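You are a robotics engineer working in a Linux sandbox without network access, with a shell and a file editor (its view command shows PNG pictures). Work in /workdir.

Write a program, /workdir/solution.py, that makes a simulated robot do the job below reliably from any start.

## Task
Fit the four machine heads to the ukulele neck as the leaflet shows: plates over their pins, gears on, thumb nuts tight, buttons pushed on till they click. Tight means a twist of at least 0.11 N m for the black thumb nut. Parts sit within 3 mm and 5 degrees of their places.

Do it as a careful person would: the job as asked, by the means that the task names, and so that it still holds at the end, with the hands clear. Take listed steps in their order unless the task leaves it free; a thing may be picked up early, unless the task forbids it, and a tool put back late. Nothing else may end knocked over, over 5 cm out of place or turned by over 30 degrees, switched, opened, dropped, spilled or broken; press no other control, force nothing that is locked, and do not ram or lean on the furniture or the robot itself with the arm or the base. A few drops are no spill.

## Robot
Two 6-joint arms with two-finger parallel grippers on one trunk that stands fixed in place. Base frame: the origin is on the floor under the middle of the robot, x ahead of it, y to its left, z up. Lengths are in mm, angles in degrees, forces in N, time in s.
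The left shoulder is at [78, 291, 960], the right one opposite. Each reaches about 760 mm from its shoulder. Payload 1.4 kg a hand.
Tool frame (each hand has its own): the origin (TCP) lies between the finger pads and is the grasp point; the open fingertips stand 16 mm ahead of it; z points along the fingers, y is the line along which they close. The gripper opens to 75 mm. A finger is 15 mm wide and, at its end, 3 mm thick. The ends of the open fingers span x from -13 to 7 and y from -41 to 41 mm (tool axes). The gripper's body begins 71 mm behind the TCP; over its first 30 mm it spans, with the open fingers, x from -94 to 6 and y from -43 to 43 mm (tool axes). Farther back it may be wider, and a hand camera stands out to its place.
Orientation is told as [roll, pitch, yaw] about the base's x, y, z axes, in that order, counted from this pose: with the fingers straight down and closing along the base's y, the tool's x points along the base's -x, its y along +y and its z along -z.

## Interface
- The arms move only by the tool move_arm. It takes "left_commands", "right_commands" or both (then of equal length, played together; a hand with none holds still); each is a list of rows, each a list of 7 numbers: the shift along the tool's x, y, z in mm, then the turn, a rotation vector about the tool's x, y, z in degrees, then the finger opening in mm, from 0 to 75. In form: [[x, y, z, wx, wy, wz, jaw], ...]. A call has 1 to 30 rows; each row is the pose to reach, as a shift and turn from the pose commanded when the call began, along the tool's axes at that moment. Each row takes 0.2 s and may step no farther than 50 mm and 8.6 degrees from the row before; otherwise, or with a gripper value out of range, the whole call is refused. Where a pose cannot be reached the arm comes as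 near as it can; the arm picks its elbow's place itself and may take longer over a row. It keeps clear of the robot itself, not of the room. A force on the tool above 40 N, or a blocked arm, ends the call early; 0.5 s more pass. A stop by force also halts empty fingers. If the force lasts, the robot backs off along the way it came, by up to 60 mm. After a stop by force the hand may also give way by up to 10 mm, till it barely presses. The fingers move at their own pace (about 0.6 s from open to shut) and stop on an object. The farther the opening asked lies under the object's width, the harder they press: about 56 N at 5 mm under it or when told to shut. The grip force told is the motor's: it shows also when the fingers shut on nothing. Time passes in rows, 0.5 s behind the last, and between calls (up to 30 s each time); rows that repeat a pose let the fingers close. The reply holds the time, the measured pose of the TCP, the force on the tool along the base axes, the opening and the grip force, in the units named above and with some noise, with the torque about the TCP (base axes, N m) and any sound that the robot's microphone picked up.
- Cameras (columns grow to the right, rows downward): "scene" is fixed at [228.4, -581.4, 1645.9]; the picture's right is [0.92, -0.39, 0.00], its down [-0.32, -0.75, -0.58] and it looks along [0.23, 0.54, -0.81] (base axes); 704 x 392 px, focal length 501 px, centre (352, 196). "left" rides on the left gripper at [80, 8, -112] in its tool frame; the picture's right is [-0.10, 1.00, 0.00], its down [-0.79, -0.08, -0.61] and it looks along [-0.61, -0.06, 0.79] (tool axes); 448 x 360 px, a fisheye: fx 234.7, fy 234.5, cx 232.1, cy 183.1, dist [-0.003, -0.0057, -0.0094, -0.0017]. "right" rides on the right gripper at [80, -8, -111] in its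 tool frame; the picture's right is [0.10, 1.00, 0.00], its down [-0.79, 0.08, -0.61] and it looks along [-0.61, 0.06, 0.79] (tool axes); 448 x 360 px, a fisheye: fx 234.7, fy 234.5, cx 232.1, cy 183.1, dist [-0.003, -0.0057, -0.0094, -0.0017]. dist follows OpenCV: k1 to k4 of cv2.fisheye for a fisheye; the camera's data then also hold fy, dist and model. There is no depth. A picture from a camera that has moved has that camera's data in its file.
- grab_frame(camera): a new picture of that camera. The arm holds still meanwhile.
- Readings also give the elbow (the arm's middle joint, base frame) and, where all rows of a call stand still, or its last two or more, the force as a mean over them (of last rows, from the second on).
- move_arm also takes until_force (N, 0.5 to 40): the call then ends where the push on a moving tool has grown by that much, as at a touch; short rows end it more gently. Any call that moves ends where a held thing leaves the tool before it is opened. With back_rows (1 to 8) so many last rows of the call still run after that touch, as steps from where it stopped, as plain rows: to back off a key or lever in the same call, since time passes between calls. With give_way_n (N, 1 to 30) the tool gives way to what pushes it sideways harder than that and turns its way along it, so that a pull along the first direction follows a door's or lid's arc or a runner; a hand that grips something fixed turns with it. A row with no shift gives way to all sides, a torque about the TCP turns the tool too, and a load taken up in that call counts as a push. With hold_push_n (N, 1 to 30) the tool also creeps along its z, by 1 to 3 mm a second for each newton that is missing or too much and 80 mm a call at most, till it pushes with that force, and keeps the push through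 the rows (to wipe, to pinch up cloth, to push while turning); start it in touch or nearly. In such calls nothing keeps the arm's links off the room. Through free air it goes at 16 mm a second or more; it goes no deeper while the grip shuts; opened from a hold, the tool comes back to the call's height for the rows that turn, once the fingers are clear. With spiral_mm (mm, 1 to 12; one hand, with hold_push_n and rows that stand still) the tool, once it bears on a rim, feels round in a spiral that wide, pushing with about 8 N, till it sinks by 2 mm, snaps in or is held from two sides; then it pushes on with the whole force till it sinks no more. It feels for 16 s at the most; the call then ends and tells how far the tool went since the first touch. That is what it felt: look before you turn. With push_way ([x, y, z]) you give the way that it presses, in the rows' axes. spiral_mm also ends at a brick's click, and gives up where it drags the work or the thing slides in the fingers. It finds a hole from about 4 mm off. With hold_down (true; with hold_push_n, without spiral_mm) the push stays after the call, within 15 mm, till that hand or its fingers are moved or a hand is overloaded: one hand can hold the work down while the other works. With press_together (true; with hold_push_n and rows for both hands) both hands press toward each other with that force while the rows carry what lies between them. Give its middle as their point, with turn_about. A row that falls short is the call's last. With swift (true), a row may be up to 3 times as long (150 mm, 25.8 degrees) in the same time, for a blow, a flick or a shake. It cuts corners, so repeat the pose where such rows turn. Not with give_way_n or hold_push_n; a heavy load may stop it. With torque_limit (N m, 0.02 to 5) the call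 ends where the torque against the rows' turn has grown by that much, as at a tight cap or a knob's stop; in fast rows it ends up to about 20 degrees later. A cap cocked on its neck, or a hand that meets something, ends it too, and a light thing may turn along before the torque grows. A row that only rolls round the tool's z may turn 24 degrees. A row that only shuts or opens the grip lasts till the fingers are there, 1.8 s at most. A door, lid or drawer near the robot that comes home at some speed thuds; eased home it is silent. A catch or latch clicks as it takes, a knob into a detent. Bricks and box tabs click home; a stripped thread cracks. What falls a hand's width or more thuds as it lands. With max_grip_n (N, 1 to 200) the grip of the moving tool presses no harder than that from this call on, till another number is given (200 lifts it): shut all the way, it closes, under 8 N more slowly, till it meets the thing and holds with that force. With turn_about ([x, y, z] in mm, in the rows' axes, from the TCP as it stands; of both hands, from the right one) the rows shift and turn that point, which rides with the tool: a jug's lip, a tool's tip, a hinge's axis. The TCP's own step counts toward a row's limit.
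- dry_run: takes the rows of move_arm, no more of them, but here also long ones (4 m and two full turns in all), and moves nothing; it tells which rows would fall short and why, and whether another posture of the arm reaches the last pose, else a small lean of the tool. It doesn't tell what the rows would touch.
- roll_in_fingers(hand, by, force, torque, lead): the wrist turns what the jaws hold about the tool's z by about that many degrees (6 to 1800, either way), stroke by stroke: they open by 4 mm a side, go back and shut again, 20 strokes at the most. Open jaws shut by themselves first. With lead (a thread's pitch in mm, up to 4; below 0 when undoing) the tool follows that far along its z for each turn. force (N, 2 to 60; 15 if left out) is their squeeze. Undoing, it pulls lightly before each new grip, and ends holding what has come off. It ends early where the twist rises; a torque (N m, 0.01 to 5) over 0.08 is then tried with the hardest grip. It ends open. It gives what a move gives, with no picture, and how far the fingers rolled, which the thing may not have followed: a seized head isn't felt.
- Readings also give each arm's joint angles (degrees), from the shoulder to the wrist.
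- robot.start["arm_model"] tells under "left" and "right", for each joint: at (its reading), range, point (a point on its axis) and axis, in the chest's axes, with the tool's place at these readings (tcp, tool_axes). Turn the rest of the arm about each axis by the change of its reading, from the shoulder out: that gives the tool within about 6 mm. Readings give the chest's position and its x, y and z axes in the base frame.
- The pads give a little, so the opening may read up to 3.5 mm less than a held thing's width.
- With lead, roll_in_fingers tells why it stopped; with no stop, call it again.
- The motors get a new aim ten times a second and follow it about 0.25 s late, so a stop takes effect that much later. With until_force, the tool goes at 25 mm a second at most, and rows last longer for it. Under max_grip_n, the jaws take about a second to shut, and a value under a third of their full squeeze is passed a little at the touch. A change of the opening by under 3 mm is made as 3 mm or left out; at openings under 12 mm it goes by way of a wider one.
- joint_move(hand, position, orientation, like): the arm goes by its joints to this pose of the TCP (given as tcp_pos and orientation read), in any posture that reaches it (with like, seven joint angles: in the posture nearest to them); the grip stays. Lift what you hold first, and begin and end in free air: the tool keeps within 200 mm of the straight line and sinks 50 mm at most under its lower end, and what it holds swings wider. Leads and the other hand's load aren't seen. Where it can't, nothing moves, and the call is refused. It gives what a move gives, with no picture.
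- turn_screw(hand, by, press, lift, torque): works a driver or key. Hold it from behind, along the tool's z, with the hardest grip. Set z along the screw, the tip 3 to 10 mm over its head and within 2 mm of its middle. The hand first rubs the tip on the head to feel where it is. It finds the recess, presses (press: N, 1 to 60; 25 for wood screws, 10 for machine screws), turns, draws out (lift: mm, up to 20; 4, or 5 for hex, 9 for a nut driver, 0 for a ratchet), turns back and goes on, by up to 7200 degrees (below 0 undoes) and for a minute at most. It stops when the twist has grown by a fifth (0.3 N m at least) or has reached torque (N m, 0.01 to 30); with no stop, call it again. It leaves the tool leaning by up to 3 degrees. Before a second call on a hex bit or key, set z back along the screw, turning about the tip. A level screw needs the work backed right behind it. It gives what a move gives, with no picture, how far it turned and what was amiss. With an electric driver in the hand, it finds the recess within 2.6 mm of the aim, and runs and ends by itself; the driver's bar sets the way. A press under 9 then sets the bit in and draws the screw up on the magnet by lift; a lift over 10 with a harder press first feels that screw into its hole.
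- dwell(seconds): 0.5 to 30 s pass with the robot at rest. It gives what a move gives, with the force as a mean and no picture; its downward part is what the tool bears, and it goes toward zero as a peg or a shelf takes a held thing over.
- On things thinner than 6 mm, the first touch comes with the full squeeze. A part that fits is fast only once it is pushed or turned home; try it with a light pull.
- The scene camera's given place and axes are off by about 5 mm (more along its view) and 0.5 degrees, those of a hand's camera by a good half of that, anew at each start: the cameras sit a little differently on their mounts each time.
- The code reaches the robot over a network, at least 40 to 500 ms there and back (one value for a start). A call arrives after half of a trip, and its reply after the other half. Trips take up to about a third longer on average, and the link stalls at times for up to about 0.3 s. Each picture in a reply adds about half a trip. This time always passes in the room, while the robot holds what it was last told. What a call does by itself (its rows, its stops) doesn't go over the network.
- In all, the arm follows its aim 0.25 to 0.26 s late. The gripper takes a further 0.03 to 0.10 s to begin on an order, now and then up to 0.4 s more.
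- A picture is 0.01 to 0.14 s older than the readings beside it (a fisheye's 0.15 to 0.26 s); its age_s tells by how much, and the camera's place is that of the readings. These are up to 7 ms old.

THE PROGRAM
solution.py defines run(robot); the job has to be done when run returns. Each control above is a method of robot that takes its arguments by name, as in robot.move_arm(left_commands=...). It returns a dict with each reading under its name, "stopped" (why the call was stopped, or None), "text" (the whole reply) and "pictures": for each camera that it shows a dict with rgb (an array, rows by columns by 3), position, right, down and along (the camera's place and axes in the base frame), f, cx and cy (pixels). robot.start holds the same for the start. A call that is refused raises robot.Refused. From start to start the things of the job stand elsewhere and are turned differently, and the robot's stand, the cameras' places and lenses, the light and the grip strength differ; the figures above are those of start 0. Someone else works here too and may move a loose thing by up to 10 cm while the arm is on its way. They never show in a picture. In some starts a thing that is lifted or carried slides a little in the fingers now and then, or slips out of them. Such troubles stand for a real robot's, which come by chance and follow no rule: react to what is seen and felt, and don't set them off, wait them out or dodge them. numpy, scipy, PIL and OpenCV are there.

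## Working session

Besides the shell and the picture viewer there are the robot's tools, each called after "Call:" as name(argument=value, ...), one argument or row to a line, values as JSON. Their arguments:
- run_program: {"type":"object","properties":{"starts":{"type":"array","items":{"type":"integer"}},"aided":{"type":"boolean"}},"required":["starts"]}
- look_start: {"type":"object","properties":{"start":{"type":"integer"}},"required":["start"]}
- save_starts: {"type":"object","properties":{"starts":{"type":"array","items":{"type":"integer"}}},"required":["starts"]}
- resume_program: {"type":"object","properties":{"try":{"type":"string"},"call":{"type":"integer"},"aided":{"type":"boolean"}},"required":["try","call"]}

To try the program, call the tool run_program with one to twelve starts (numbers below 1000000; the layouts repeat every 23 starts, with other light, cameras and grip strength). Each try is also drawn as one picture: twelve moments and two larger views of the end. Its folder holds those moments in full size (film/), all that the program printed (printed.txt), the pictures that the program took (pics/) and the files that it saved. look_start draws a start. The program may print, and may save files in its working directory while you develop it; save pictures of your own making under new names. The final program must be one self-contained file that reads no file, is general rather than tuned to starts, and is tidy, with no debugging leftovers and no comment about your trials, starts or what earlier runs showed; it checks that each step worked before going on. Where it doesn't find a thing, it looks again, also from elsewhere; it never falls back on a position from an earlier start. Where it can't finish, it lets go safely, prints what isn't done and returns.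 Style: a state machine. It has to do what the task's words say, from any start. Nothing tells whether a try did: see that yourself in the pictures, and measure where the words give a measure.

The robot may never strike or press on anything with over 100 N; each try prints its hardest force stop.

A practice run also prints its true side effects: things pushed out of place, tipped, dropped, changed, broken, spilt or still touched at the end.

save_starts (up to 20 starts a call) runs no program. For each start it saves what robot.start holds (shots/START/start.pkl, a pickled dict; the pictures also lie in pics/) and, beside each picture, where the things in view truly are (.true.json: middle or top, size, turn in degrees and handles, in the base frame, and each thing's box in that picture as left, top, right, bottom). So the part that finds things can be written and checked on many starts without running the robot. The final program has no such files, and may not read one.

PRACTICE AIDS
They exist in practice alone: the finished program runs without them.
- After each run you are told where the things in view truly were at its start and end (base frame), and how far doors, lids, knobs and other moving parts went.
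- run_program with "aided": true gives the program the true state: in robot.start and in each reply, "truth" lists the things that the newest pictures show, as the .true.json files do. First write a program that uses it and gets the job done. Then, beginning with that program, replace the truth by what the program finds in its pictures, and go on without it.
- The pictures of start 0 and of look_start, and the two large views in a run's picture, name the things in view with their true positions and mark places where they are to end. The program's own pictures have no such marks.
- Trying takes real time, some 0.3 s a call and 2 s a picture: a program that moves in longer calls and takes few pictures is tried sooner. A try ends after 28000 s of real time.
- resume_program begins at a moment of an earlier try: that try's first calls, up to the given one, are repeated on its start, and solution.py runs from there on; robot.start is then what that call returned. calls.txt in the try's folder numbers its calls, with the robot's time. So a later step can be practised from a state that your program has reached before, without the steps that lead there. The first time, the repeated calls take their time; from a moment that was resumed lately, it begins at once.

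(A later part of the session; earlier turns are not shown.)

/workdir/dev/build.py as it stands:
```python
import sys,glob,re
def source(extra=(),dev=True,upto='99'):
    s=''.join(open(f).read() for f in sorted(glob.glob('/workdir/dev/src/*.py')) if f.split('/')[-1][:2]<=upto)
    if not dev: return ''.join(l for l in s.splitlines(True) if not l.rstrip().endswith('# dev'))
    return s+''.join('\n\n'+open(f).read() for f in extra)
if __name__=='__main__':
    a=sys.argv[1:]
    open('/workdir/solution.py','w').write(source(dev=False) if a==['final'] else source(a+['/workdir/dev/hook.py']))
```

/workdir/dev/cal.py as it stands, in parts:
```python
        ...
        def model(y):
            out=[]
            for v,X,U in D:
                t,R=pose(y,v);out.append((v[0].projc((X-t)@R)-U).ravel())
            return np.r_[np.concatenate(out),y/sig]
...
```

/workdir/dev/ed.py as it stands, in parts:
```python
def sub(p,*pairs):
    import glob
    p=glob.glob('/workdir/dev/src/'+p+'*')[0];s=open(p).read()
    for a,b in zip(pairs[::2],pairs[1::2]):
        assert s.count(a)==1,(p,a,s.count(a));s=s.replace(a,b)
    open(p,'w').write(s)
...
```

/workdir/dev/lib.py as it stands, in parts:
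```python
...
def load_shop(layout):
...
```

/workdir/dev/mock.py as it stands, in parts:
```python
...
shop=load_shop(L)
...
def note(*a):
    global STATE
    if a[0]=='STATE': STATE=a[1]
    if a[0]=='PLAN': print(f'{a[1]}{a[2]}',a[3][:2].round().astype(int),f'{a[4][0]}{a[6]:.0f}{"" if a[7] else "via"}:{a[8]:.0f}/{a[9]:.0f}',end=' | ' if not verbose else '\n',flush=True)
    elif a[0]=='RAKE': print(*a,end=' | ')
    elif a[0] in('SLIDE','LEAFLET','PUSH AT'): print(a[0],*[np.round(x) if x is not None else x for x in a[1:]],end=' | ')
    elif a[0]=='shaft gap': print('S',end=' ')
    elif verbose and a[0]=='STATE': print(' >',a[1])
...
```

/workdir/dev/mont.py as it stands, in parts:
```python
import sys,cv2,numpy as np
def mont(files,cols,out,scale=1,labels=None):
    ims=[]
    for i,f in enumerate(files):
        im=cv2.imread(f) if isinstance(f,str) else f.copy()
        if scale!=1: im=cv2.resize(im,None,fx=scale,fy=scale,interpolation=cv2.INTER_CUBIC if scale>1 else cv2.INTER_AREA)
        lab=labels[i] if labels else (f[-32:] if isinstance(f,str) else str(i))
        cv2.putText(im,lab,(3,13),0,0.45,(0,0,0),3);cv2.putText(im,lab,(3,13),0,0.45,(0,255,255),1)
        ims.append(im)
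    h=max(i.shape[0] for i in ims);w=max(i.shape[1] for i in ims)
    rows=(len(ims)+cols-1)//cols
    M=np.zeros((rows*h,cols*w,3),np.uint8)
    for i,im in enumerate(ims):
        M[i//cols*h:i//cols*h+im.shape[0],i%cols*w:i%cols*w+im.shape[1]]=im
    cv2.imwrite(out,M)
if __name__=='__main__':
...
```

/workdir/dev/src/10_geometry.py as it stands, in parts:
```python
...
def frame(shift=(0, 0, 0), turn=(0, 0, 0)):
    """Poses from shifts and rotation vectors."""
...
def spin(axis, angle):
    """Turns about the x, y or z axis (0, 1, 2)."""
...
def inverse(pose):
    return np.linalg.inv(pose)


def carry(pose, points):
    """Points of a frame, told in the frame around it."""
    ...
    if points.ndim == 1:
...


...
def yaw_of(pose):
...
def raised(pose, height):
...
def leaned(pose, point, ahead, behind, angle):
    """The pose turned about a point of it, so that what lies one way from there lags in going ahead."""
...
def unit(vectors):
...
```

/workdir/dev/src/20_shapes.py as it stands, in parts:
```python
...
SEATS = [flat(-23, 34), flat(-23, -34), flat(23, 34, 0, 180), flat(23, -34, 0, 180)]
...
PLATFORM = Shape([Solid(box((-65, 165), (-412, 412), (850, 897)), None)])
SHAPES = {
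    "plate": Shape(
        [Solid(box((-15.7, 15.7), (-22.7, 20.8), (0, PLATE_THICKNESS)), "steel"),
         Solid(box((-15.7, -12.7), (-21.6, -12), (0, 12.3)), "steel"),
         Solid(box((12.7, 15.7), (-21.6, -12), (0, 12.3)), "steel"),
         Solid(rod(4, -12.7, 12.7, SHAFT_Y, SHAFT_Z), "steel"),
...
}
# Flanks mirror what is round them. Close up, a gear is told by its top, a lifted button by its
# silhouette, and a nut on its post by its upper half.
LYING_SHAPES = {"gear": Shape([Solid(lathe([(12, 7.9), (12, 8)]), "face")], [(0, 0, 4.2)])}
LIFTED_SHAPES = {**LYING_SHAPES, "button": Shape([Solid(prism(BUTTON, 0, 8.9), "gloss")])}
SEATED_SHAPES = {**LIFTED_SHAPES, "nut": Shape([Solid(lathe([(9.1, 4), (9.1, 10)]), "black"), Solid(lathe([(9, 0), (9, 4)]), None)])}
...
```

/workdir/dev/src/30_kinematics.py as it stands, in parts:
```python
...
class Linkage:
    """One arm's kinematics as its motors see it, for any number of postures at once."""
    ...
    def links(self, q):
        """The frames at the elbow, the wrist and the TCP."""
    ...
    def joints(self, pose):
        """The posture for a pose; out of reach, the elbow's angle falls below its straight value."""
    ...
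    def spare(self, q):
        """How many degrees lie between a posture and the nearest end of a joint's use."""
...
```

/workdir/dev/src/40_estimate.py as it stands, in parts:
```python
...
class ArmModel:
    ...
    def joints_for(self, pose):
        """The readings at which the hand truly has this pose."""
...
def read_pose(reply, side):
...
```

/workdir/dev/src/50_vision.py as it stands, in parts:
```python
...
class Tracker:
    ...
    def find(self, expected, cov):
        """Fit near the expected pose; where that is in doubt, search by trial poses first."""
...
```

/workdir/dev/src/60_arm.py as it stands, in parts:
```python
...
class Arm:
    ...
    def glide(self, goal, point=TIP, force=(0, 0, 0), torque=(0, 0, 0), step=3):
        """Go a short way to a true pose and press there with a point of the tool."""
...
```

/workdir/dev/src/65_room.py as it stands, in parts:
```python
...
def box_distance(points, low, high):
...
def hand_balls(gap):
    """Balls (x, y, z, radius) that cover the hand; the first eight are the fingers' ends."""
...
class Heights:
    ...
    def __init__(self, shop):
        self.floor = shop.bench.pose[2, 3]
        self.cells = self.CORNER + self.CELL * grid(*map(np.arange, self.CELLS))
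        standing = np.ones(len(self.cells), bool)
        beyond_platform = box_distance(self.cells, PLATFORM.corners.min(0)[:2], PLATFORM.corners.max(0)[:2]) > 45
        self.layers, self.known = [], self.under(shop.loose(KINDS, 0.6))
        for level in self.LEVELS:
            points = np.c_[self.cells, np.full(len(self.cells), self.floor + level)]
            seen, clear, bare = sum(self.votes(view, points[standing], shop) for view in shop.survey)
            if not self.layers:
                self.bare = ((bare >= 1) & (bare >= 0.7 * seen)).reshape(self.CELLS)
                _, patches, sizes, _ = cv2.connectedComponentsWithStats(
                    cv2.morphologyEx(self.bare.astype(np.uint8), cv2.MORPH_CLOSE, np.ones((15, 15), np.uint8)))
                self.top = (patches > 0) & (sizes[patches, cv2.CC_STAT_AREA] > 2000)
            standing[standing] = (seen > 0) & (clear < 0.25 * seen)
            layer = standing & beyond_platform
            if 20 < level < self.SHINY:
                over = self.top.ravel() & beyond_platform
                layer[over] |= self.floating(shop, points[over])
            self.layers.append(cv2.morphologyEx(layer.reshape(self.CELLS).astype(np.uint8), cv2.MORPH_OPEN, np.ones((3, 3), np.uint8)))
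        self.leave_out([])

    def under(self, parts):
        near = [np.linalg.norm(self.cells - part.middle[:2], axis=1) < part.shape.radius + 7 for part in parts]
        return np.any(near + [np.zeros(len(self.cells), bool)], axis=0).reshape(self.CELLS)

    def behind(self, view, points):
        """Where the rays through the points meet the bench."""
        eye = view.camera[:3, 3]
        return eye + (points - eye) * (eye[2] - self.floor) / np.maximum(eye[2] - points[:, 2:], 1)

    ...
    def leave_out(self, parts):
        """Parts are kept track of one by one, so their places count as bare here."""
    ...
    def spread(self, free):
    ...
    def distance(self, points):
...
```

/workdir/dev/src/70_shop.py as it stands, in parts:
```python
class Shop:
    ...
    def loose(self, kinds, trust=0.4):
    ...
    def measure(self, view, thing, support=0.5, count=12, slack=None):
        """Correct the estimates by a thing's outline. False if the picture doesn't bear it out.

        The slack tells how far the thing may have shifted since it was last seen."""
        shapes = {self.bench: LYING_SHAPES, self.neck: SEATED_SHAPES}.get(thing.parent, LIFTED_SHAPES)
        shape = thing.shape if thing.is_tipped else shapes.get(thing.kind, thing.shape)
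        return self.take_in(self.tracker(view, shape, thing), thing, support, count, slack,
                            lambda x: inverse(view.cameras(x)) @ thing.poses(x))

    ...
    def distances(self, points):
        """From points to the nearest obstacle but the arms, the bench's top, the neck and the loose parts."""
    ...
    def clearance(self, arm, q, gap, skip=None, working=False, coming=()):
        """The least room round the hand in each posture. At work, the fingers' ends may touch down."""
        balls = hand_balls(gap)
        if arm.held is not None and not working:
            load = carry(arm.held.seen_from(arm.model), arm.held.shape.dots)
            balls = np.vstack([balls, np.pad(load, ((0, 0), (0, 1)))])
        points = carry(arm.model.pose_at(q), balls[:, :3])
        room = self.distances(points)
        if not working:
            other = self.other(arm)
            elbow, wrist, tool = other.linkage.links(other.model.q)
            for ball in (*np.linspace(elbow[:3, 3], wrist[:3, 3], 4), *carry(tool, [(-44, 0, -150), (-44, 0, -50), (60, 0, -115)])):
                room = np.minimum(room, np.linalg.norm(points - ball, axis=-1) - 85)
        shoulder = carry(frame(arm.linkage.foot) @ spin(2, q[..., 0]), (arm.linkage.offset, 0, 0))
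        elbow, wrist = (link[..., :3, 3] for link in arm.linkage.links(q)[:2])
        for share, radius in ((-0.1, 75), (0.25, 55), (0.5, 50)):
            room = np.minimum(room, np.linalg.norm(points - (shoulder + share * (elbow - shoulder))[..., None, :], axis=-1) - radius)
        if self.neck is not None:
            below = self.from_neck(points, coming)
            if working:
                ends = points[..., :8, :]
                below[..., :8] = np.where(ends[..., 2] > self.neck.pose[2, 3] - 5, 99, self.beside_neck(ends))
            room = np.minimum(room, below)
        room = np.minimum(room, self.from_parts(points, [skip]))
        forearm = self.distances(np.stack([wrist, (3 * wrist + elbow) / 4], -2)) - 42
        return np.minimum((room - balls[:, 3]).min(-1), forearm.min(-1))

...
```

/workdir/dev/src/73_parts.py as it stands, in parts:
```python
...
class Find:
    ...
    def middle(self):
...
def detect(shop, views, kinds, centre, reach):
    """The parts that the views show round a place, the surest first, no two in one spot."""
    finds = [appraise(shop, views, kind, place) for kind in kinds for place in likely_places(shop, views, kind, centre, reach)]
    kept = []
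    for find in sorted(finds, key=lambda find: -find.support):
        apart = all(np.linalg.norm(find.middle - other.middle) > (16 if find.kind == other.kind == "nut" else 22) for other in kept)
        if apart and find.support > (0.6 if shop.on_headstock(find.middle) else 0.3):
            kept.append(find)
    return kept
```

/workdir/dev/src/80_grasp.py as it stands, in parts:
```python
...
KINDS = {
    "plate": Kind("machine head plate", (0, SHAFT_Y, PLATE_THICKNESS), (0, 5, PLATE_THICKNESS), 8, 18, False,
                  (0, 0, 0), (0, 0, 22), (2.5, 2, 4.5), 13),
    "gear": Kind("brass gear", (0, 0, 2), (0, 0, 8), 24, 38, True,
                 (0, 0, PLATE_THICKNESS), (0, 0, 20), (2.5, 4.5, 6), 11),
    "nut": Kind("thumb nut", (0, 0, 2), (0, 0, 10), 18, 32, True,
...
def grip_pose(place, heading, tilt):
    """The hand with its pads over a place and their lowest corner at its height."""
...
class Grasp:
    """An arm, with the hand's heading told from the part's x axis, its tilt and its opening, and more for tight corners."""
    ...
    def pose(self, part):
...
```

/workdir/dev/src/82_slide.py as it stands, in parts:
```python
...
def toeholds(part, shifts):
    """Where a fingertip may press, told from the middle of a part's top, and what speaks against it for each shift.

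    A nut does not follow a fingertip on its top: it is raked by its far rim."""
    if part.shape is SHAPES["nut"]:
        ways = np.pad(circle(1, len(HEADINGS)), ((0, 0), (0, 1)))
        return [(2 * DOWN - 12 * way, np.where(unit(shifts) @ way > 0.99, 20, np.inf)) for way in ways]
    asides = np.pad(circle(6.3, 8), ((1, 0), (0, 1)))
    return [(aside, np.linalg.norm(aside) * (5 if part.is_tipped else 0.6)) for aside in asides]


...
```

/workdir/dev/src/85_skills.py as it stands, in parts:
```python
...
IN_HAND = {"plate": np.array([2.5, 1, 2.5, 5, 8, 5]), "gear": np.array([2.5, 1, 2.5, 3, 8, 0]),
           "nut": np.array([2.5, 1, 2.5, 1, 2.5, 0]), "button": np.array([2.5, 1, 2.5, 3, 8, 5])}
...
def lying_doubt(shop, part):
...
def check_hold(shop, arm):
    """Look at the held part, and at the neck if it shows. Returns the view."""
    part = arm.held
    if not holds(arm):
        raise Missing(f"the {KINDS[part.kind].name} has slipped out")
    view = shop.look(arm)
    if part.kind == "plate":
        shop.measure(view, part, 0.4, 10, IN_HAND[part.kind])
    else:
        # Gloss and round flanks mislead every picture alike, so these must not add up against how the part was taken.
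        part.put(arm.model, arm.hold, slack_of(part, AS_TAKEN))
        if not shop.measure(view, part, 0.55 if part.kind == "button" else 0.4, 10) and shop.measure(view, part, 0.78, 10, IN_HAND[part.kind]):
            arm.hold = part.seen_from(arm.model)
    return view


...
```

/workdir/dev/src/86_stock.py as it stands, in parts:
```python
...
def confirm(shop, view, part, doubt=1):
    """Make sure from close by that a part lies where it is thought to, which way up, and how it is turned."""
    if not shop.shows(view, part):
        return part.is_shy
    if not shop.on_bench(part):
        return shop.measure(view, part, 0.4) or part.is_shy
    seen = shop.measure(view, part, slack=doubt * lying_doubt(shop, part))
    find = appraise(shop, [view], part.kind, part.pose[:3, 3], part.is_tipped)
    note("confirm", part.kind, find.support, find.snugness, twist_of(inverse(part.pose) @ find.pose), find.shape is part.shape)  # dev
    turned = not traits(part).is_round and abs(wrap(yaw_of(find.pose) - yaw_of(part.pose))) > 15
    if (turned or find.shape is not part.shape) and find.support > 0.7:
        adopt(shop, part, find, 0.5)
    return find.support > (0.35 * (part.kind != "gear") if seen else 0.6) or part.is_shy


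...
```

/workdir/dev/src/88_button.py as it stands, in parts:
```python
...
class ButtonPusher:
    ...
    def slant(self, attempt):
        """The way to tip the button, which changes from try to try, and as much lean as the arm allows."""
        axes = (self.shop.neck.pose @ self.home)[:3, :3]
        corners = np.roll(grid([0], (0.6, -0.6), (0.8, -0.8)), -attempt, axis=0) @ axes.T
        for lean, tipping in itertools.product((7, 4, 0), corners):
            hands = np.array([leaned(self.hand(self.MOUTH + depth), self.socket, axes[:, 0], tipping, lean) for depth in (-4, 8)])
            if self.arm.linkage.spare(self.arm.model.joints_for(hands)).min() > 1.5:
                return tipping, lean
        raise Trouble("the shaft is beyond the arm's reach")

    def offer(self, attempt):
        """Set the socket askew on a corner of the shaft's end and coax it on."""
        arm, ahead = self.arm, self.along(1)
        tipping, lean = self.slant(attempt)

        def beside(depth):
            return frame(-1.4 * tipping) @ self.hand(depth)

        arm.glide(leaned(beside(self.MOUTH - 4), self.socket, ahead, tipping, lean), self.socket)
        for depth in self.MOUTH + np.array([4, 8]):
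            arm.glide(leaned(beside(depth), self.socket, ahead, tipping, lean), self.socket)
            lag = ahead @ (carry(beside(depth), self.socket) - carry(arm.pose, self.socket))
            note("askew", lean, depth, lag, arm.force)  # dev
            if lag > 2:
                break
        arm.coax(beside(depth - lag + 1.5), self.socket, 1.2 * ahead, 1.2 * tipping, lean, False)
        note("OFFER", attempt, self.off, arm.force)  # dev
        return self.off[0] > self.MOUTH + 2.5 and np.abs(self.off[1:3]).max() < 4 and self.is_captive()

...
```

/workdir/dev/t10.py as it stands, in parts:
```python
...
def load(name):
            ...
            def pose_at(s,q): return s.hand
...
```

View /workdir/out/m.png

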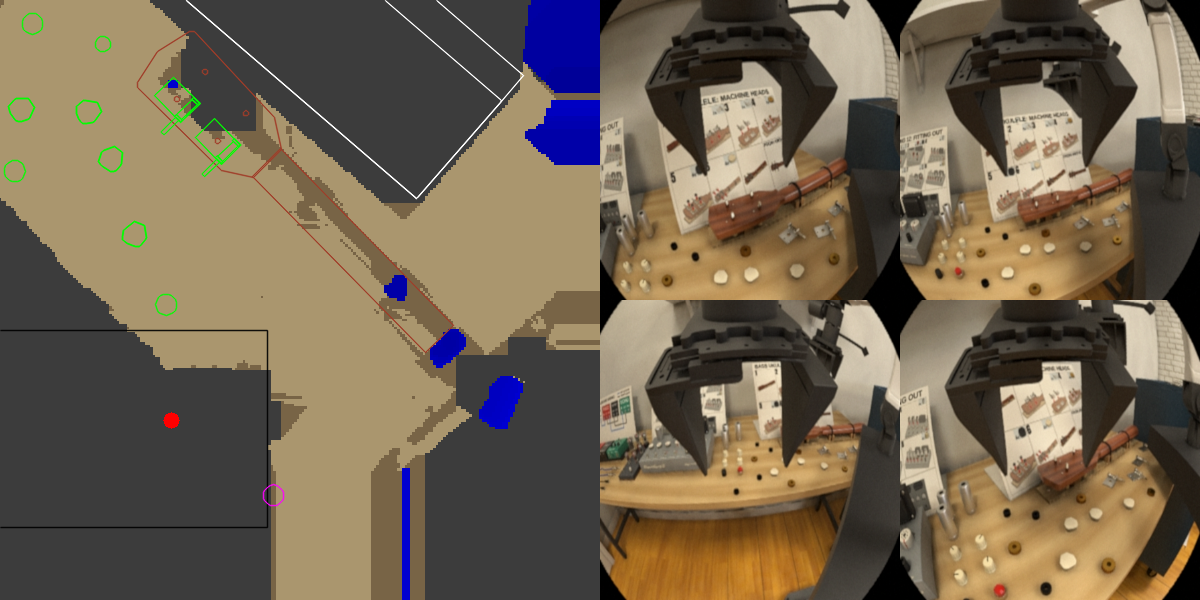

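View /workdir/shots/14/pics/000_scene.png

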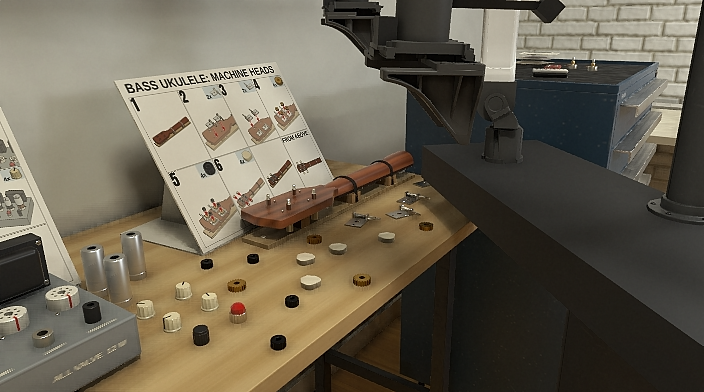

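```bash
cd /workdir && cat > dev/t27.py <<'E'
from lib import *
for run in ('029_start37','034_start60','021_start14'):
    start,log=pickle.load(open(f'runs/{run}/log.pkl','rb'));L=Linkage(start,'right');print(run,L.foot,L.drop,L.tool)
    for n,(nm,kw,r) in enumerate(log,1):
        if nm=='move_arm' and 'right_commands' in kw and 'refused' not in r:
            q=L.joints(read_pose(r,'right'));e,w,t=L.links(q);f=lambda p:(p[...,0]-7)*.79+(p[...,1]+567)*.61
            b=hand_balls(0);P=carry(t,b[:,:3]);k=(f(P)-b[:,3]).argmin()
            if f(w[:3,3])<115 or r['stopped']: print(' ',n,q.round(),'wrist',w[:3,3].round(),'d',f(w[:3,3]).round(),'hand',(f(P[k])-b[k,3]).round(),b[k],P[k,2].round(),(r['stopped'] or '')[30:85])
E
python3 dev/t27.py | cut -c1-230 | head -70; cat runs/034_start60/result.txt 2>/dev/null | head; ls runs/034_start60
```

```text
029_start37 [  60.  -300.   959.9] 74.05057586939009 [ 43.98  -0.01 166.34]
  82 [-83.   9. 141.  15.  86. -22.] wrist [  91. -534. 1041.] d 86.0 hand 20.0 [-78. -30. -86.  17.] 902.0 
  84 [-82.  13. 142.   9.  86. -21.] wrist [  93. -534. 1019.] d 88.0 hand 21.0 [-78. -30. -86.  17.] 881.0 
  86 [-82.  16. 143.   6.  86. -21.] wrist [  93. -534. 1009.] d 88.0 hand 21.0 [-78. -30. -86.  17.] 870.0 
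  87 [-82.  15. 143.   6.  86. -21.] wrist [  92. -533. 1009.] d 88.0 hand 21.0 [-78. -30. -86.  17.] 871.0 
  88 [-82.  15. 143.   6.  86. -21.] wrist [  92. -533. 1009.] d 88.0 hand 21.0 [-78. -30. -86.  17.] 872.0 
  89 [-82.   8. 141.  15.  86. -21.] wrist [  93. -531. 1042.] d 89.0 hand 22.0 [-78. -30. -86.  17.] 903.0 
  91 [-71.   0. 133.  31.  89. -13.] wrist [ 139. -528. 1101.] d 128.0 hand 66.0 [-78. -30. -86.  17.] 963.0  the held thing left the tool; the commanded pose is no
  94 [-67.  30.  82.  79.  83.  28.] wrist [ 216. -670. 1152.] d 102.0 hand 58.0 [-78. -30. -86.  17.] 993.0 
  101 [-82.  10. 138.  21.  89. -16.] wrist [  96. -545. 1044.] d 83.0 hand 17.0 [-78. -30. -86.  17.] 900.0 
  103 [-81.  15. 139.  15.  89. -16.] wrist [  97. -546. 1021.] d 84.0 hand 17.0 [-78. -30. -86.  17.] 878.0 
  105 [-81.  17. 140.  12.  89. -16.] wrist [  97. -546. 1009.] d 84.0 hand 18.0 [-78. -30. -86.  17.] 865.0 
  106 [-81.  17. 140.  12.  89. -16.] wrist [  97. -545. 1009.] d 84.0 hand 18.0 [-78. -30. -86.  17.] 865.0 
  107 [-81.  17. 140.  12.  89. -16.] wrist [  97. -546. 1010.] d 84.0 hand 17.0 [-78. -30. -86.  17.] 866.0 
  108 [-81.  11. 138.  21.  89. -16.] wrist [  97. -545. 1042.] d 85.0 hand 19.0 [-78. -30. -86.  17.] 897.0 
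  110 [-81.   6. 136.  27.  89. -15.] wrist [  97. -544. 1066.] d 85.0 hand 19.0 [-78. -30. -86.  17.] 921.0 
  133 [-72.  26. 130.  31. 119.  60.] wrist [ 151. -575.  997.] d 108.0 hand 20.0 [-83. -12. -62.  12.] 850.0 
  134 [-72.  26. 130.  31. 119.  60.] wrist [ 151. -575.  998.] d 109.0 hand 20.0 [-83. -12. -62.  12.] 851.0 
  135 [-72.  22. 129.  37. 119.  60.] wrist [ 151. -576. 1019.] d 109.0 hand 20.0 [-83. -12. -62.  12.] 873.0 
  137 [-84.  10. 138.  23.  85. -41.] wrist [  84. -543. 1044.] d 75.0 hand 16.0 [-10. -30. -86.  17.] 888.0 
  139 [-84.  14. 140.  16.  85. -40.] wrist [  85. -543. 1022.] d 76.0 hand 17.0 [-10. -30. -86.  17.] 865.0 
  141 [-84.  17. 141.  13.  85. -40.] wrist [  86. -544. 1009.] d 76.0 hand 18.0 [-10. -30. -86.  17.] 852.0 
  142 [-84.  17. 141.  13.  85. -40.] wrist [  86. -544. 1010.] d 77.0 hand 18.0 [-10. -30. -86.  17.] 853.0 
  143 [-84.  16. 141.  13.  85. -40.] wrist [  86. -544. 1011.] d 76.0 hand 17.0 [-10. -30. -86.  17.] 854.0 
  144 [-84.  10. 139.  22.  85. -40.] wrist [  87. -543. 1042.] d 78.0 hand 19.0 [-10. -30. -86.  17.] 885.0 
034_start60 [  60. -300.  960.] 74.01082964159686 [ 44.02  -0.02 166.28]
  48 [-71.  22.  94.  74.  79.  43.] wrist [ 176. -645. 1152.] d 86.0 hand 49.0 [-78. -30. -86.  17.] 992.0 
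  49 [-71.  21.  95.  74.  80.  44.] wrist [ 176. -644. 1152.] d 87.0 hand 49.0 [-78. -30. -86.  17.] 992.0 
  87 [-88.   4. 135.  40.  91.  76.] wrist [  69. -544. 1075.] d 63.0 hand 2.0 [-78.  30. -86.  17.] 921.0  the arm was blocked; the commanded pose is now the mea
  91 [-70.  34.  84.  72.  79.  44.] wrist [ 200. -687. 1117.] d 80.0 hand 42.0 [-78. -30. -86.  17.] 957.0 
  92 [-70.  34.  85.  71.  80.  45.] wrist [ 201. -686. 1117.] d 81.0 hand 42.0 [-78. -30. -86.  17.] 957.0 
  96 [-88.   3. 128.  47.  91.  75.] wrist [  68. -557. 1110.] d 55.0 hand -10.0 [-78.  30. -86.  17.] 958.0 
  97 [-88.   7. 132.  38.  91.  75.] wrist [  69. -556. 1076.] d 56.0 hand -10.0 [-78.  30. -86.  17.] 924.0  the force on the tool passed its limit at 40 N (the re
  178 [-83.  24. 138.  37.  93.  72.] wrist [  91. -557.  985.] d 72.0 hand 39.0 [-78.  30. -86.  17.] 828.0 
  179 [-83.  24. 138.  37.  92.  72.] wrist [  91. -558.  986.] d 72.0 hand 40.0 [-78.  30. -86.  17.] 828.0 
  180 [-83.  19. 137.  43.  92.  72.] wrist [  92. -559. 1008.] d 72.0 hand 40.0 [-78.  30. -86.  17.] 851.0 
  182 [-82.  22. 138.  39.  93.  73.] wrist [  96. -556.  993.] d 78.0 hand 43.0 [-78.  30. -86.  17.] 836.0 
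  183 [-82.  24. 138.  37.  93.  73.] wrist [  96. -556.  987.] d 77.0 hand 43.0 [-78.  30. -86.  17.] 830.0 
  184 [-82.  24. 139.  37.  93.  73.] wrist [  96. -556.  986.] d 78.0 hand 43.0 [-78.  30. -86.  17.] 829.0 
  185 [-88.  24. 136.  40.  99.  59.] wrist [  69. -566.  989.] d 50.0 hand 19.0 [-78.  30. -86.  17.] 832.0 : the arm was blocked (forearm on something outside); t
  186 [-88.  24. 137.  40.  99.  59.] wrist [  69. -566.  988.] d 50.0 hand 19.0 [-78.  30. -86.  17.] 832.0 
  187 [-88.  21. 136.  44. 100.  59.] wrist [  68. -565. 1003.] d 50.0 hand 20.0 [-78.  30. -86.  17.] 847.0 
  188 [-87.  20. 135.  44.  99.  61.] wrist [  72. -567. 1009.] d 51.0 hand 18.0 [-78.  30. -86.  17.] 852.0  the arm was blocked (hand on the robot's body); the co
  189 [-86.  12. 140.  27.  91.  76.] wrist [  76. -542. 1029.] d 70.0 hand 8.0 [-78.  30. -86.  17.] 876.0  the arm was blocked (forearm on something outside); th
  190 [-86.  10. 139.  32.  91.  76.] wrist [  77. -543. 1041.] d 69.0 hand 10.0 [-78.  30. -86.  17.] 887.0  the arm was blocked; the commanded pose is now the mea
  688 [ 24.  30. 110.  31.  90. -15.] wrist [ 385. -155. 1038.] d 549.0 hand 415.0 [  86.    0. -119.   24.] 899.0 : the held thing left the tool; the commanded pose is n
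021_start14 [  60.  -300.   959.9] 73.98664726484625 [ 43.96  -0.01 166.35]
calls.txt
film
film.png
log.pkl
notes.txt
pics
printed.txt
solution.py
```

```bash
cd /workdir && cat dev/ed.py; python3 - <<'E'
import sys;sys.path.insert(0,'dev')
from ed import *
sub('65',"""cv2.MORPH_OPEN, np.ones((3, 3), np.uint8)))
        self.leave_out([])
""","""cv2.MORPH_OPEN, np.ones((3, 3), np.uint8)))
        self.wall_in()

    def wall_in(self):
        \"\"\"Beside the robot, furniture may stand unseen wherever the bench is not.\"\"\"
        beyond = ~self.top & (np.abs(self.cells[:, 1]) > PLATFORM.corners[:, 1].max() + 45).reshape(self.CELLS)
        for layer in self.layers[4:]:
            layer[self.spread(~beyond) < 21] = 1
        self.bare[0] = False
        self.leave_out([])
""")
sub('70',"""np.stack([wrist, (3 * wrist + elbow) / 4], -2)) - 42""","""np.stack([wrist, (3 * wrist + elbow) / 4], -2)) - 50""")
sub('70',"""        shapes = {self.bench: LYING_SHAPES, self.neck: SEATED_SHAPES}.get(thing.parent, LIFTED_SHAPES)
        shape = thing.shape if thing.is_tipped else shapes.get(thing.kind, thing.shape)
""","""        shapes, least_rise = {self.bench: (LYING_SHAPES, 0.62), self.neck: (SEATED_SHAPES, -1)}.get(thing.parent, (LIFTED_SHAPES, 0.5))
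        edgewise = thing.kind == "gear" and unit((inverse(thing.pose) @ view.camera)[:3, 3])[2] < least_rise
        shape = thing.shape if thing.is_tipped or edgewise else shapes.get(thing.kind, thing.shape)
""")
sub('20',"""# Flanks mirror what is round them. Close up, a gear is told by its top, a lifted button by its
# silhouette, and a nut on its post by its upper half.""","""# Flanks mirror what is round them. Close up, a gear is told by its top unless it is seen edgewise,
# a lifted button by its silhouette, and a nut on its post by its upper half.""")
sub('86',"""    seen = shop.measure(view, part, slack=doubt * lying_doubt(shop, part))
""","""    seen = shop.measure(view, part, slack=doubt * lying_doubt(shop, part)) or part.kind == "gear" and shop.measure(view, part, 0.3)
""")
sub('85',"""        if not shop.measure(view, part, 0.55 if part.kind == "button" else 0.4, 10) and shop.measure(view, part, 0.78, 10, IN_HAND[part.kind]):
""","""        as_taken, shifted = (0.55, 0.92) if part.kind == "button" else (0.4, 0.78)
        if not shop.measure(view, part, as_taken, 10) and shop.measure(view, part, shifted, 10, IN_HAND[part.kind]):
""")
sub('82',"""    A nut does not follow a fingertip on its top: it is raked by its far rim.\"\"\"""","""    A nut does not follow a fingertip on its top: it is raked by its far rim. On a gear, the fingertip
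    is best set down beyond the hole, so that it slips in on its way.\"\"\"""")
sub('82',"""    return [(aside, np.linalg.norm(aside) * (5 if part.is_tipped else 0.6)) for aside in asides]""",
"""    pull = unit(shifts) * (part.shape is SHAPES["gear"])
    return [(aside, np.linalg.norm(aside) * (5 if part.is_tipped else 0.6) + pull @ aside) for aside in asides]""")
sub('88',"""for depth in (-4, 8)])""","""for depth in (-6, 8)])""")
sub('88',"""        arm.glide(leaned(beside(self.MOUTH - 4), self.socket, ahead, tipping, lean), self.socket)
        for depth in self.MOUTH + np.array([4, 8]):
            arm.glide(leaned(beside(depth), self.socket, ahead, tipping, lean), self.socket)
            lag = ahead @ (carry(beside(depth), self.socket) - carry(arm.pose, self.socket))
            note("askew", lean, depth, lag, arm.force)  # dev
""","""        def advance(depth, lead=(0, 0, 0)):
            \"\"\"Returns by how much the socket falls short of its goal.\"\"\"
            arm.glide(frame(lead) @ leaned(beside(depth), self.socket, ahead, tipping, lean), self.socket)
            note("askew", lean, depth, carry(beside(depth), self.socket) - carry(arm.pose, self.socket), arm.force)  # dev
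            return carry(beside(depth), self.socket) - carry(arm.pose, self.socket)

        # What the joints' friction takes off a step through free air is added to the steps that follow.
        advance(self.MOUTH - 6)
        lead = np.clip(advance(self.MOUTH - 2), -6, 6)
        for depth in self.MOUTH + np.array([4, 8]):
            lag = ahead @ advance(depth, lead)
""")
E
sed -i 's/    shop.heights=Heights.__new__(Heights);shop.heights.__dict__.update(s\[.heights.\])/&\n    if hasattr(Heights,"wall_in"): shop.heights.wall_in()/' dev/lib.py; cat dev/mock.py | head -70; grep -n "def frame" -A6 dev/src/10_geometry.py; grep -n "def unit" -A3 dev/src/10_geometry.py
```

```text
def sub(p,*pairs):
    import glob
    p=glob.glob('/workdir/dev/src/'+p+'*')[0];s=open(p).read()
    for a,b in zip(pairs[::2],pairs[1::2]):
        assert s.count(a)==1,(p,a,s.count(a));s=s.replace(a,b)
    open(p,'w').write(s)
def cut(p,a,b,new):
    import glob
    p=glob.glob('/workdir/dev/src/'+p+'*')[0];s=open(p).read()
    assert s.count(a)==1,(p,a,s.count(a));i=s.index(a);j=s.index(b,i+1) if b else len(s)
    open(p,'w').write(s[:i]+new+s[j:])
"state machine on a kinematic fake robot with stubbed vision: catches slips of the pen and planning dead ends"
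import lib,sys,random
from lib import *
L=int(sys.argv[1]);P=float(sys.argv[2]) if len(sys.argv)>2 else 0;verbose=len(sys.argv)>3
rnd=random.Random(L)
shop=load_shop(L)
if L==0:
    for k,xy in (('gear',(595,-108)),('nut',(592,35))):
        p=Thing(shop.belief,k,SHAPES[k],shop.bench,flat(*xy),np.zeros(6));p.trust=.8;shop.parts.append(p)
real=[p for k in KINDS for p in sorted(shop.loose([k]),key=lambda p:-p.trust)[:4]]
class Fake:
    class Refused(Exception): pass
    def __init__(s): s.start=shop.robot.start;s.r={k:v for k,v in s.start.items() if k!='pictures'};s.r['stopped']=None;s.rows=0;s.pose={a:read_pose(s.start,a) for a in SIDES};s.strokes=0
    def move_arm(s,**k):
        side='left' if 'left_commands' in k else 'right';rows=np.array(k[side+'_commands']);s.rows+=len(rows)+4
        s.pose[side]=p=s.pose[side]@twisted(rows[-1,:6]);r=dict(s.r)
        r[side+'_tcp_pos']=p[:3,3];r[side+'_orientation']=Rotation.from_matrix((p@spin(1,-180))[:3,:3]).as_euler('xyz',degrees=True)
        r[side+'_finger_gap']=max(rows[-1,6],KINDS[job.part.kind].width-1.5) if job.part is not None and STATE not in('slide_out','make_room') else rows[-1,6]
        r[side+'_wrist_torque']=[0,0,.3 if STATE=='tighten' or job.turner and job.turner.turned>2200 else 0];r['heard']='snap';r[side+'_force']=[0,0,2.];r['stopped']='force' if rnd.random()<P/25 else None
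        if r['stopped'] and rnd.random()<.3: r[side+'_finger_gap']=0
        s.r=r;return r
robot=Fake();shop.robot=robot
for a in shop.arms: a.robot=robot
job=Job.__new__(Job);lib.Shop=lambda r:shop;Job.__init__(job,robot)
STATE=''
def note(*a):
    global STATE
    if a[0]=='STATE': STATE=a[1]
    if a[0]=='PLAN': print(f'{a[1]}{a[2]}',a[3][:2].round().astype(int),f'{a[4][0]}{a[6]:.0f}{"" if a[7] else "via"}:{a[8]:.0f}/{a[9]:.0f}',end=' | ' if not verbose else '\n',flush=True)
    elif a[0]=='RAKE': print(*a,end=' | ')
    elif a[0] in('SLIDE','LEAFLET','PUSH AT'): print(a[0],*[np.round(x) if x is not None else x for x in a[1:]],end=' | ')
    elif a[0]=='shaft gap': print('S',end=' ')
    elif verbose and a[0]=='STATE': print(' >',a[1])
lib.note=note
class V: anchored=True
lib.survey=lambda s:None;lib.take_stock=lambda *a:[]
type(shop).look=lambda s,arm:V()
type(shop).measure=lambda s,*a,**k:rnd.random()>P
type(shop).shows=lambda s,*a:True
type(shop).note_touch=lambda *a:None
lib.confirm=lambda s,v,p,d=1:rnd.random()>P
def look_round(s,kinds,c,reach,enough):
    found=[p for p in s.loose(kinds,.5)];enough(found);return found
lib.look_round=look_round
def newly_found(s,kind,place):
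    back=[p for p in real if p not in s.parts and p.kind==kind];s.parts+=back;return back
lib.newly_found=newly_found
def sight(s):
    s.nut.local=s.seat@frame((0,0,10+max(6-s.turned/360,0)));s.plate.put(shop.neck,s.seat@spin(2,3*(s.pauses==0)),ON_PIN)
NutTurner.sight=sight
lib.Heights=lambda s:s.heights
ButtonPusher.is_captive=(lambda f:lambda s:f(s) or True)(ButtonPusher.is_captive)
Arm.strain=lambda s,*a:np.zeros(6)
t=time.time();print('LAYOUT',L);job.run();print(f'sim {robot.rows*.2:.0f} cpu {time.time()-t:.0f}')
5:def frame(shift=(0, 0, 0), turn=(0, 0, 0)):
6-    """Poses from shifts and rotation vectors."""
7-    shift, turn = np.broadcast_arrays(np.asarray(shift, float), np.asarray(turn, float))
8-    pose = np.zeros(shift.shape[:-1] + (4, 4))
9-    matrices = Rotation.from_rotvec(np.radians(turn).reshape(-1, 3)).as_matrix()
10-    pose[..., :3, :3] = matrices.reshape(shift.shape + (3,))
11-    pose[..., :3, 3] = shift
77:def unit(vectors):
78-    return vectors / (np.linalg.norm(vectors, axis=-1, keepdims=True) + 1e-12)
79-
80-
```

```bash
cd /workdir && python3 - <<'E'
import sys;sys.path.insert(0,'dev')
from ed import *
sub('73',"""        if apart and find.support >""","""        at_straps = box_distance(carry(inverse(shop.neck.pose), find.middle)[:2], (-30, -400), (30, -110)) < 4
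        if apart and not at_straps and find.support >""")
E
(echo 9; echo 14) | xargs -P2 -I{} sh -c 'python3 dev/mock.py {} > out/mock/{}.txt 2>&1'; cat out/mock/9.txt out/mock/14.txt; cat dev/x_guard.py
```

```text
LAYOUT 9
nutaside [ 600 -161] r20via:29/15 | plateaside [ 432 -400] l-30:inf/inf | SLIDE 9.0 [-21.  21.   0.] [0. 0. 0.] | plate0 [467 -51] l-30:inf/inf | SLIDE 13.0 [-48.  13.   0.] [0. 0. 0.] | plate0 [ 429 -162] r15:6/3 | plate1 [ 345 -263] r10:6/2 | plate2 [ 411 -378] r10via:21/2 | plate2 [ 420 -144] r30:12/4 | plate3 [419 -39] l15via:19/3 | plate3 [390 -60] r20:9/3 | gear0 [321 179] r20:8/3 | gear1 [519  55] l35:14/6 | gear2 [571  52] l40:18/9 | gear3 [747 177] l52via:38/38 | SLIDE 22.0 [-43. -25.   0.] [6. 0. 0.] | gear3 [704 152] l45:19/6 | nut0 [ 365 -188] r20:6/3 | S nut1 [456  14] r10:6/4 | S nut2 [594 104] l30:9/4 | S nut3 [321  -9] r20:6/3 | S button0 [ 344 -123] r10:5/2 | button1 [390  18] r10:5/2 | button2 [427  66] l10via:20/2 | button2 [327 -15] r45:11/5 | button3 [429 136] l10via:18/2 | button3 [327 -15] r35:9/4 | All four machine heads are fitted.
sim 2139 cpu 66
LAYOUT 14
gearaside [ 394 -277] r-5via:17/5 | plate0 [ 103 -536] l-30:inf/inf | SLIDE inf None None | approach: no hand can take the machine head plate
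plate0 [ 103 -536] l-30:inf/inf | SLIDE inf None None | approach: no hand can take the machine head plate
plate0 [ 103 -536] l-30:inf/inf | SLIDE inf None None | approach: no hand can take the machine head plate
plate0 [ 295 -339] r10:7/4 | plate1 [ 170 -435] l-30:inf/inf | SLIDE inf None None | approach: no hand can take the machine head plate
plate1 [ 214 -359] l-30:inf/inf | SLIDE 10.0 [50.  0.  0.] [0. 0. 0.] | plate1 [ 264 -359] r20:10/4 | plate2 [ 170 -435] l-30:inf/inf | SLIDE 23.0 [141. 141.   0.] [0. 0. 0.] | plate2 [ 312 -294] r20via:18/4 | plate2 [ 468 -165] r5:7/3 | plate3 [ 103 -536] l-30:inf/inf | SLIDE inf None None | approach: no hand can take the machine head plate
plate3 [ 103 -536] l-30:inf/inf | SLIDE inf None None | approach: no hand can take the machine head plate
plate3 [ 103 -536] l-30:inf/inf | SLIDE inf None None | approach: no hand can take the machine head plate
plate3 [ 103 -536] l-30:inf/inf | SLIDE inf None None | approach: no hand can take the machine head plate
plate3 [ 103 -536] l-30:inf/inf | SLIDE inf None None | approach: no hand can take the machine head plate
plate3 [ 103 -536] l-30:inf/inf | SLIDE inf None None | approach: no hand can take the machine head plate
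gear0 [ 520 -137] r10:6/2 | gear1 [ 348 -118] r10:5/2 | gear2 [387 -81] r10:6/2 | nut0 [ 496 -219] r10:5/2 | S nut1 [ 565 -215] r10:5/3 | S nut2 [476  14] r15:5/3 | S button0 [ 418 -202] r10:5/2 | button1 [ 421 -125] r10:5/2 | button2 [ 361 -229] l-30:inf/inf | SLIDE 8.0 [15. 26.  0.] [0. 0. 0.] | button2 [ 376 -203] l-30:inf/inf | SLIDE 8.0 [30.  0.  0.] [0. 0. 0.] | button2 [ 406 -203] l-30:inf/inf | SLIDE 8.0 [30.  0.  0.] [0. 0. 0.] | button2 [ 436 -203] l-30:inf/inf | SLIDE 8.0 [30.  0.  0.] [0. 0. 0.] | button2 [ 466 -203] l-30:inf/inf | SLIDE 8.0 [30.  0.  0.] [0. 0. 0.] | button2 [ 496 -203] l-30:inf/inf | SLIDE 8.0 [30.  0.  0.] [0. 0. 0.] | button2 [ 275 -258] l-30:inf/inf | SLIDE 9.0 [26. 15.  0.] [0. 0. 0.] | button2 [ 301 -243] l-30:inf/inf | SLIDE 8.0 [15. 26.  0.] [0. 0. 0.] | button2 [ 316 -217] l-30:inf/inf | SLIDE 8.0 [26. 15.  0.] [0. 0. 0.] | button2 [ 342 -202] l-30:inf/inf | SLIDE 8.0 [29.  8.  0.] [0. 0. 0.] | button2 [ 371 -195] l-30:inf/inf | SLIDE 8.0 [30.  0.  0.] [0. 0. 0.] | button2 [ 401 -195] l-30:inf/inf | SLIDE 8.0 [30.  0.  0.] [0. 0. 0.] | button2 [ 431 -195] l-30:inf/inf | SLIDE 8.0 [30.  0.  0.] [0. 0. 0.] | button2 [ 526 -203] l-30:inf/inf | SLIDE 8.0 [-8. 29.  0.] [0. 0. 0.] | button2 [ 461 -195] l-30:inf/inf | SLIDE 8.0 [ 8. 29.  0.] [0. 0. 0.] | button2 [ 519 -174] l-30:inf/inf | SLIDE 8.0 [ 0. 30.  0.] [0. 0. 0.] | Not done: machine head plate 4, brass gear 4, thumb nut 4, tuning button 3, tuning button 4
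sim 1828 cpu 161
_after=Job.after_trouble;_choose=Job.choose
def _guard(self):
    t=_LOG[-1][2].get('t',0)
    return getattr(self,'n',0)>8 or t>4200
def after_trouble(self,state):
    self.n=getattr(self,'n',0)+1
    return self.report if _guard(self) else _after(self,state)
def choose(self):
    return self.finish if _guard(self) else _choose(self)
Job.after_trouble=after_trouble;Job.choose=choose
```

```bash
cd /workdir && cat > dev/t28.py <<'E'
from lib import *
shop=load_shop(14)
def why(arm,hand,gap,part):
    q=arm.model.joints_for(hand);b=hand_balls(gap);P=carry(arm.model.pose_at(q),b[:,:3])
    plat=box_distance(P,PLATFORM.corners.min(0),PLATFORM.corners.max(0))-8-b[:,3];h=shop.heights.distance(P)-b[:,3]
    e,w=(l[:3,3] for l in arm.linkage.links(q)[:2]);F=np.stack([w,(3*w+e)/4])
    loc=carry(inverse(shop.leaflet.pose@spin(1,30)),np.vstack([P,F]));lf=box_distance(loc,(0,-210,-100),(150,210,297))
    return f'spare {arm.linkage.spare(q):.0f} plat {plat.min():.0f} {b[plat.argmin()]} heights {h.min():.0f} {b[h.argmin()]} fore {shop.distances(F).min()-50:.0f} leaf {(lf[:-2]-b[:,3]).min():.0f} {lf[-2:].min()-50:.0f} all {shop.clearance(arm,q,gap,part,True):.0f}'
arm=shop.arms[1]
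p=min(shop.loose(['plate']),key=lambda p:p.middle[0]);print(p.middle,yaw_of(p.pose),shop.bench.pose[2,3])
for turn in (0,180):
  for tilt in (0,5,10,15,20,25):
    g=Grasp(arm,turn,tilt,18)
    for up in (0,56): print(turn,tilt,up,why(arm,raised(g.pose(p),up),18,p)) if turn==0 or tilt==10 else 0
b=shop.loose(['button'])[0]
for seat in (2,3):
  home=shop.neck.pose@SEATS[seat]@frame(KINDS['button'].home)
  for tilt in (-10,0,10,20,30):
    hand=grip_pose(carry(home,KINDS['button'].pinch),yaw_of(home)+180,tilt);print(seat,tilt,why(arm,frame(home[:3,:3]@(-15,0,0))@hand,41,b))
E
python3 dev/t28.py
```

```text
[ 103.14 -535.61  745.87] -63.112718364097155 739.7228171482224
0 0 0 spare 47 plat 32 [  86.    0. -119.   24.] heights -18 [ -44.    0. -170.   40.] fore -27 leaf 159 225 all -27
0 0 56 spare 50 plat 42 [  86.    0. -119.   24.] heights -18 [ -44.    0. -170.   40.] fore -22 leaf 180 250 all -22
0 5 0 spare 42 plat 22 [  86.    0. -119.   24.] heights -17 [-78. -30. -86.  17.] fore -11 leaf 164 237 all -17
0 5 56 spare 46 plat 30 [  86.    0. -119.   24.] heights -17 [-78. -30. -86.  17.] fore -6 leaf 187 262 all -17
0 10 0 spare 37 plat 13 [  86.    0. -119.   24.] heights -17 [-78. -30. -86.  17.] fore 5 leaf 170 248 all -17
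0 10 56 spare 41 plat 18 [  86.    0. -119.   24.] heights -17 [-78. -30. -86.  17.] fore 9 leaf 192 275 all -17
0 15 0 spare 32 plat 5 [  86.    0. -119.   24.] heights -17 [-78. -30. -86.  17.] fore 3 leaf 176 260 all -17
0 15 56 spare 36 plat 7 [  86.    0. -119.   24.] heights -17 [-78. -30. -86.  17.] fore 7 leaf 198 287 all -17
0 20 0 spare 27 plat -1 [  86.    0. -119.   24.] heights -9 [-83. -21. -62.  12.] fore 4 leaf 180 271 all -9
0 20 56 spare 31 plat -2 [  86.    0. -119.   24.] heights -9 [-83. -21. -62.  12.] fore 7 leaf 203 298 all -9
0 25 0 spare 22 plat -3 [  86.    0. -119.   24.] heights -4 [-10. -30. -86.  17.] fore 9 leaf 180 281 all -4
0 25 56 spare 27 plat -9 [  86.    0. -119.   24.] heights -4 [-10. -30. -86.  17.] fore 11 leaf 203 308 all -9
180 10 0 spare -39 plat 50 [-78. -30. -86.  17.] heights -18 [  86.    0. -119.   24.] fore -4 leaf 177 255 all -18
180 10 56 spare -39 plat 51 [-83. -21. -62.  12.] heights -18 [  86.    0. -119.   24.] fore 1 leaf 195 281 all -18
2 -10 spare -10 plat 279 [  86.    0. -119.   24.] heights -22 [ -44.    0. -170.   40.] fore -22 leaf -61 16 all -61
2 0 spare 22 plat 263 [  86.    0. -119.   24.] heights -17 [-78. -30. -86.  17.] fore -1 leaf -51 43 all -51
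2 10 spare 38 plat 248 [  86.    0. -119.   24.] heights -12 [-83.  -32.5 -62.   12. ] fore 24 leaf -32 79 all -32
2 20 spare 52 plat 235 [  86.    0. -119.   24.] heights -3 [-83.  -32.5 -62.   12. ] fore 47 leaf -13 112 all -13
2 30 spare 66 plat 225 [  86.    0. -119.   24.] heights 9 [-83.  -32.5 -62.   12. ] fore 67 leaf -9 139 all -9
3 -10 spare 14 plat 233 [  86.    0. -119.   24.] heights -40 [ -44.    0. -170.   40.] fore -50 leaf -62 10 all -62
3 0 spare 31 plat 214 [  86.    0. -119.   24.] heights -40 [ -44.    0. -170.   40.] fore -40 leaf -45 48 all -45
3 10 spare 45 plat 198 [  86.    0. -119.   24.] heights -25 [ -44.    0. -125.   34.] fore -22 leaf -26 85 all -26
3 20 spare 60 plat 186 [  86.    0. -119.   24.] heights -17 [-44. -30. -86.  17.] fore 3 leaf -7 119 all -17
3 30 spare 64 plat 176 [  86.    0. -119.   24.] heights -17 [-78. -30. -86.  17.] fore 22 leaf -3 147 all -17
```

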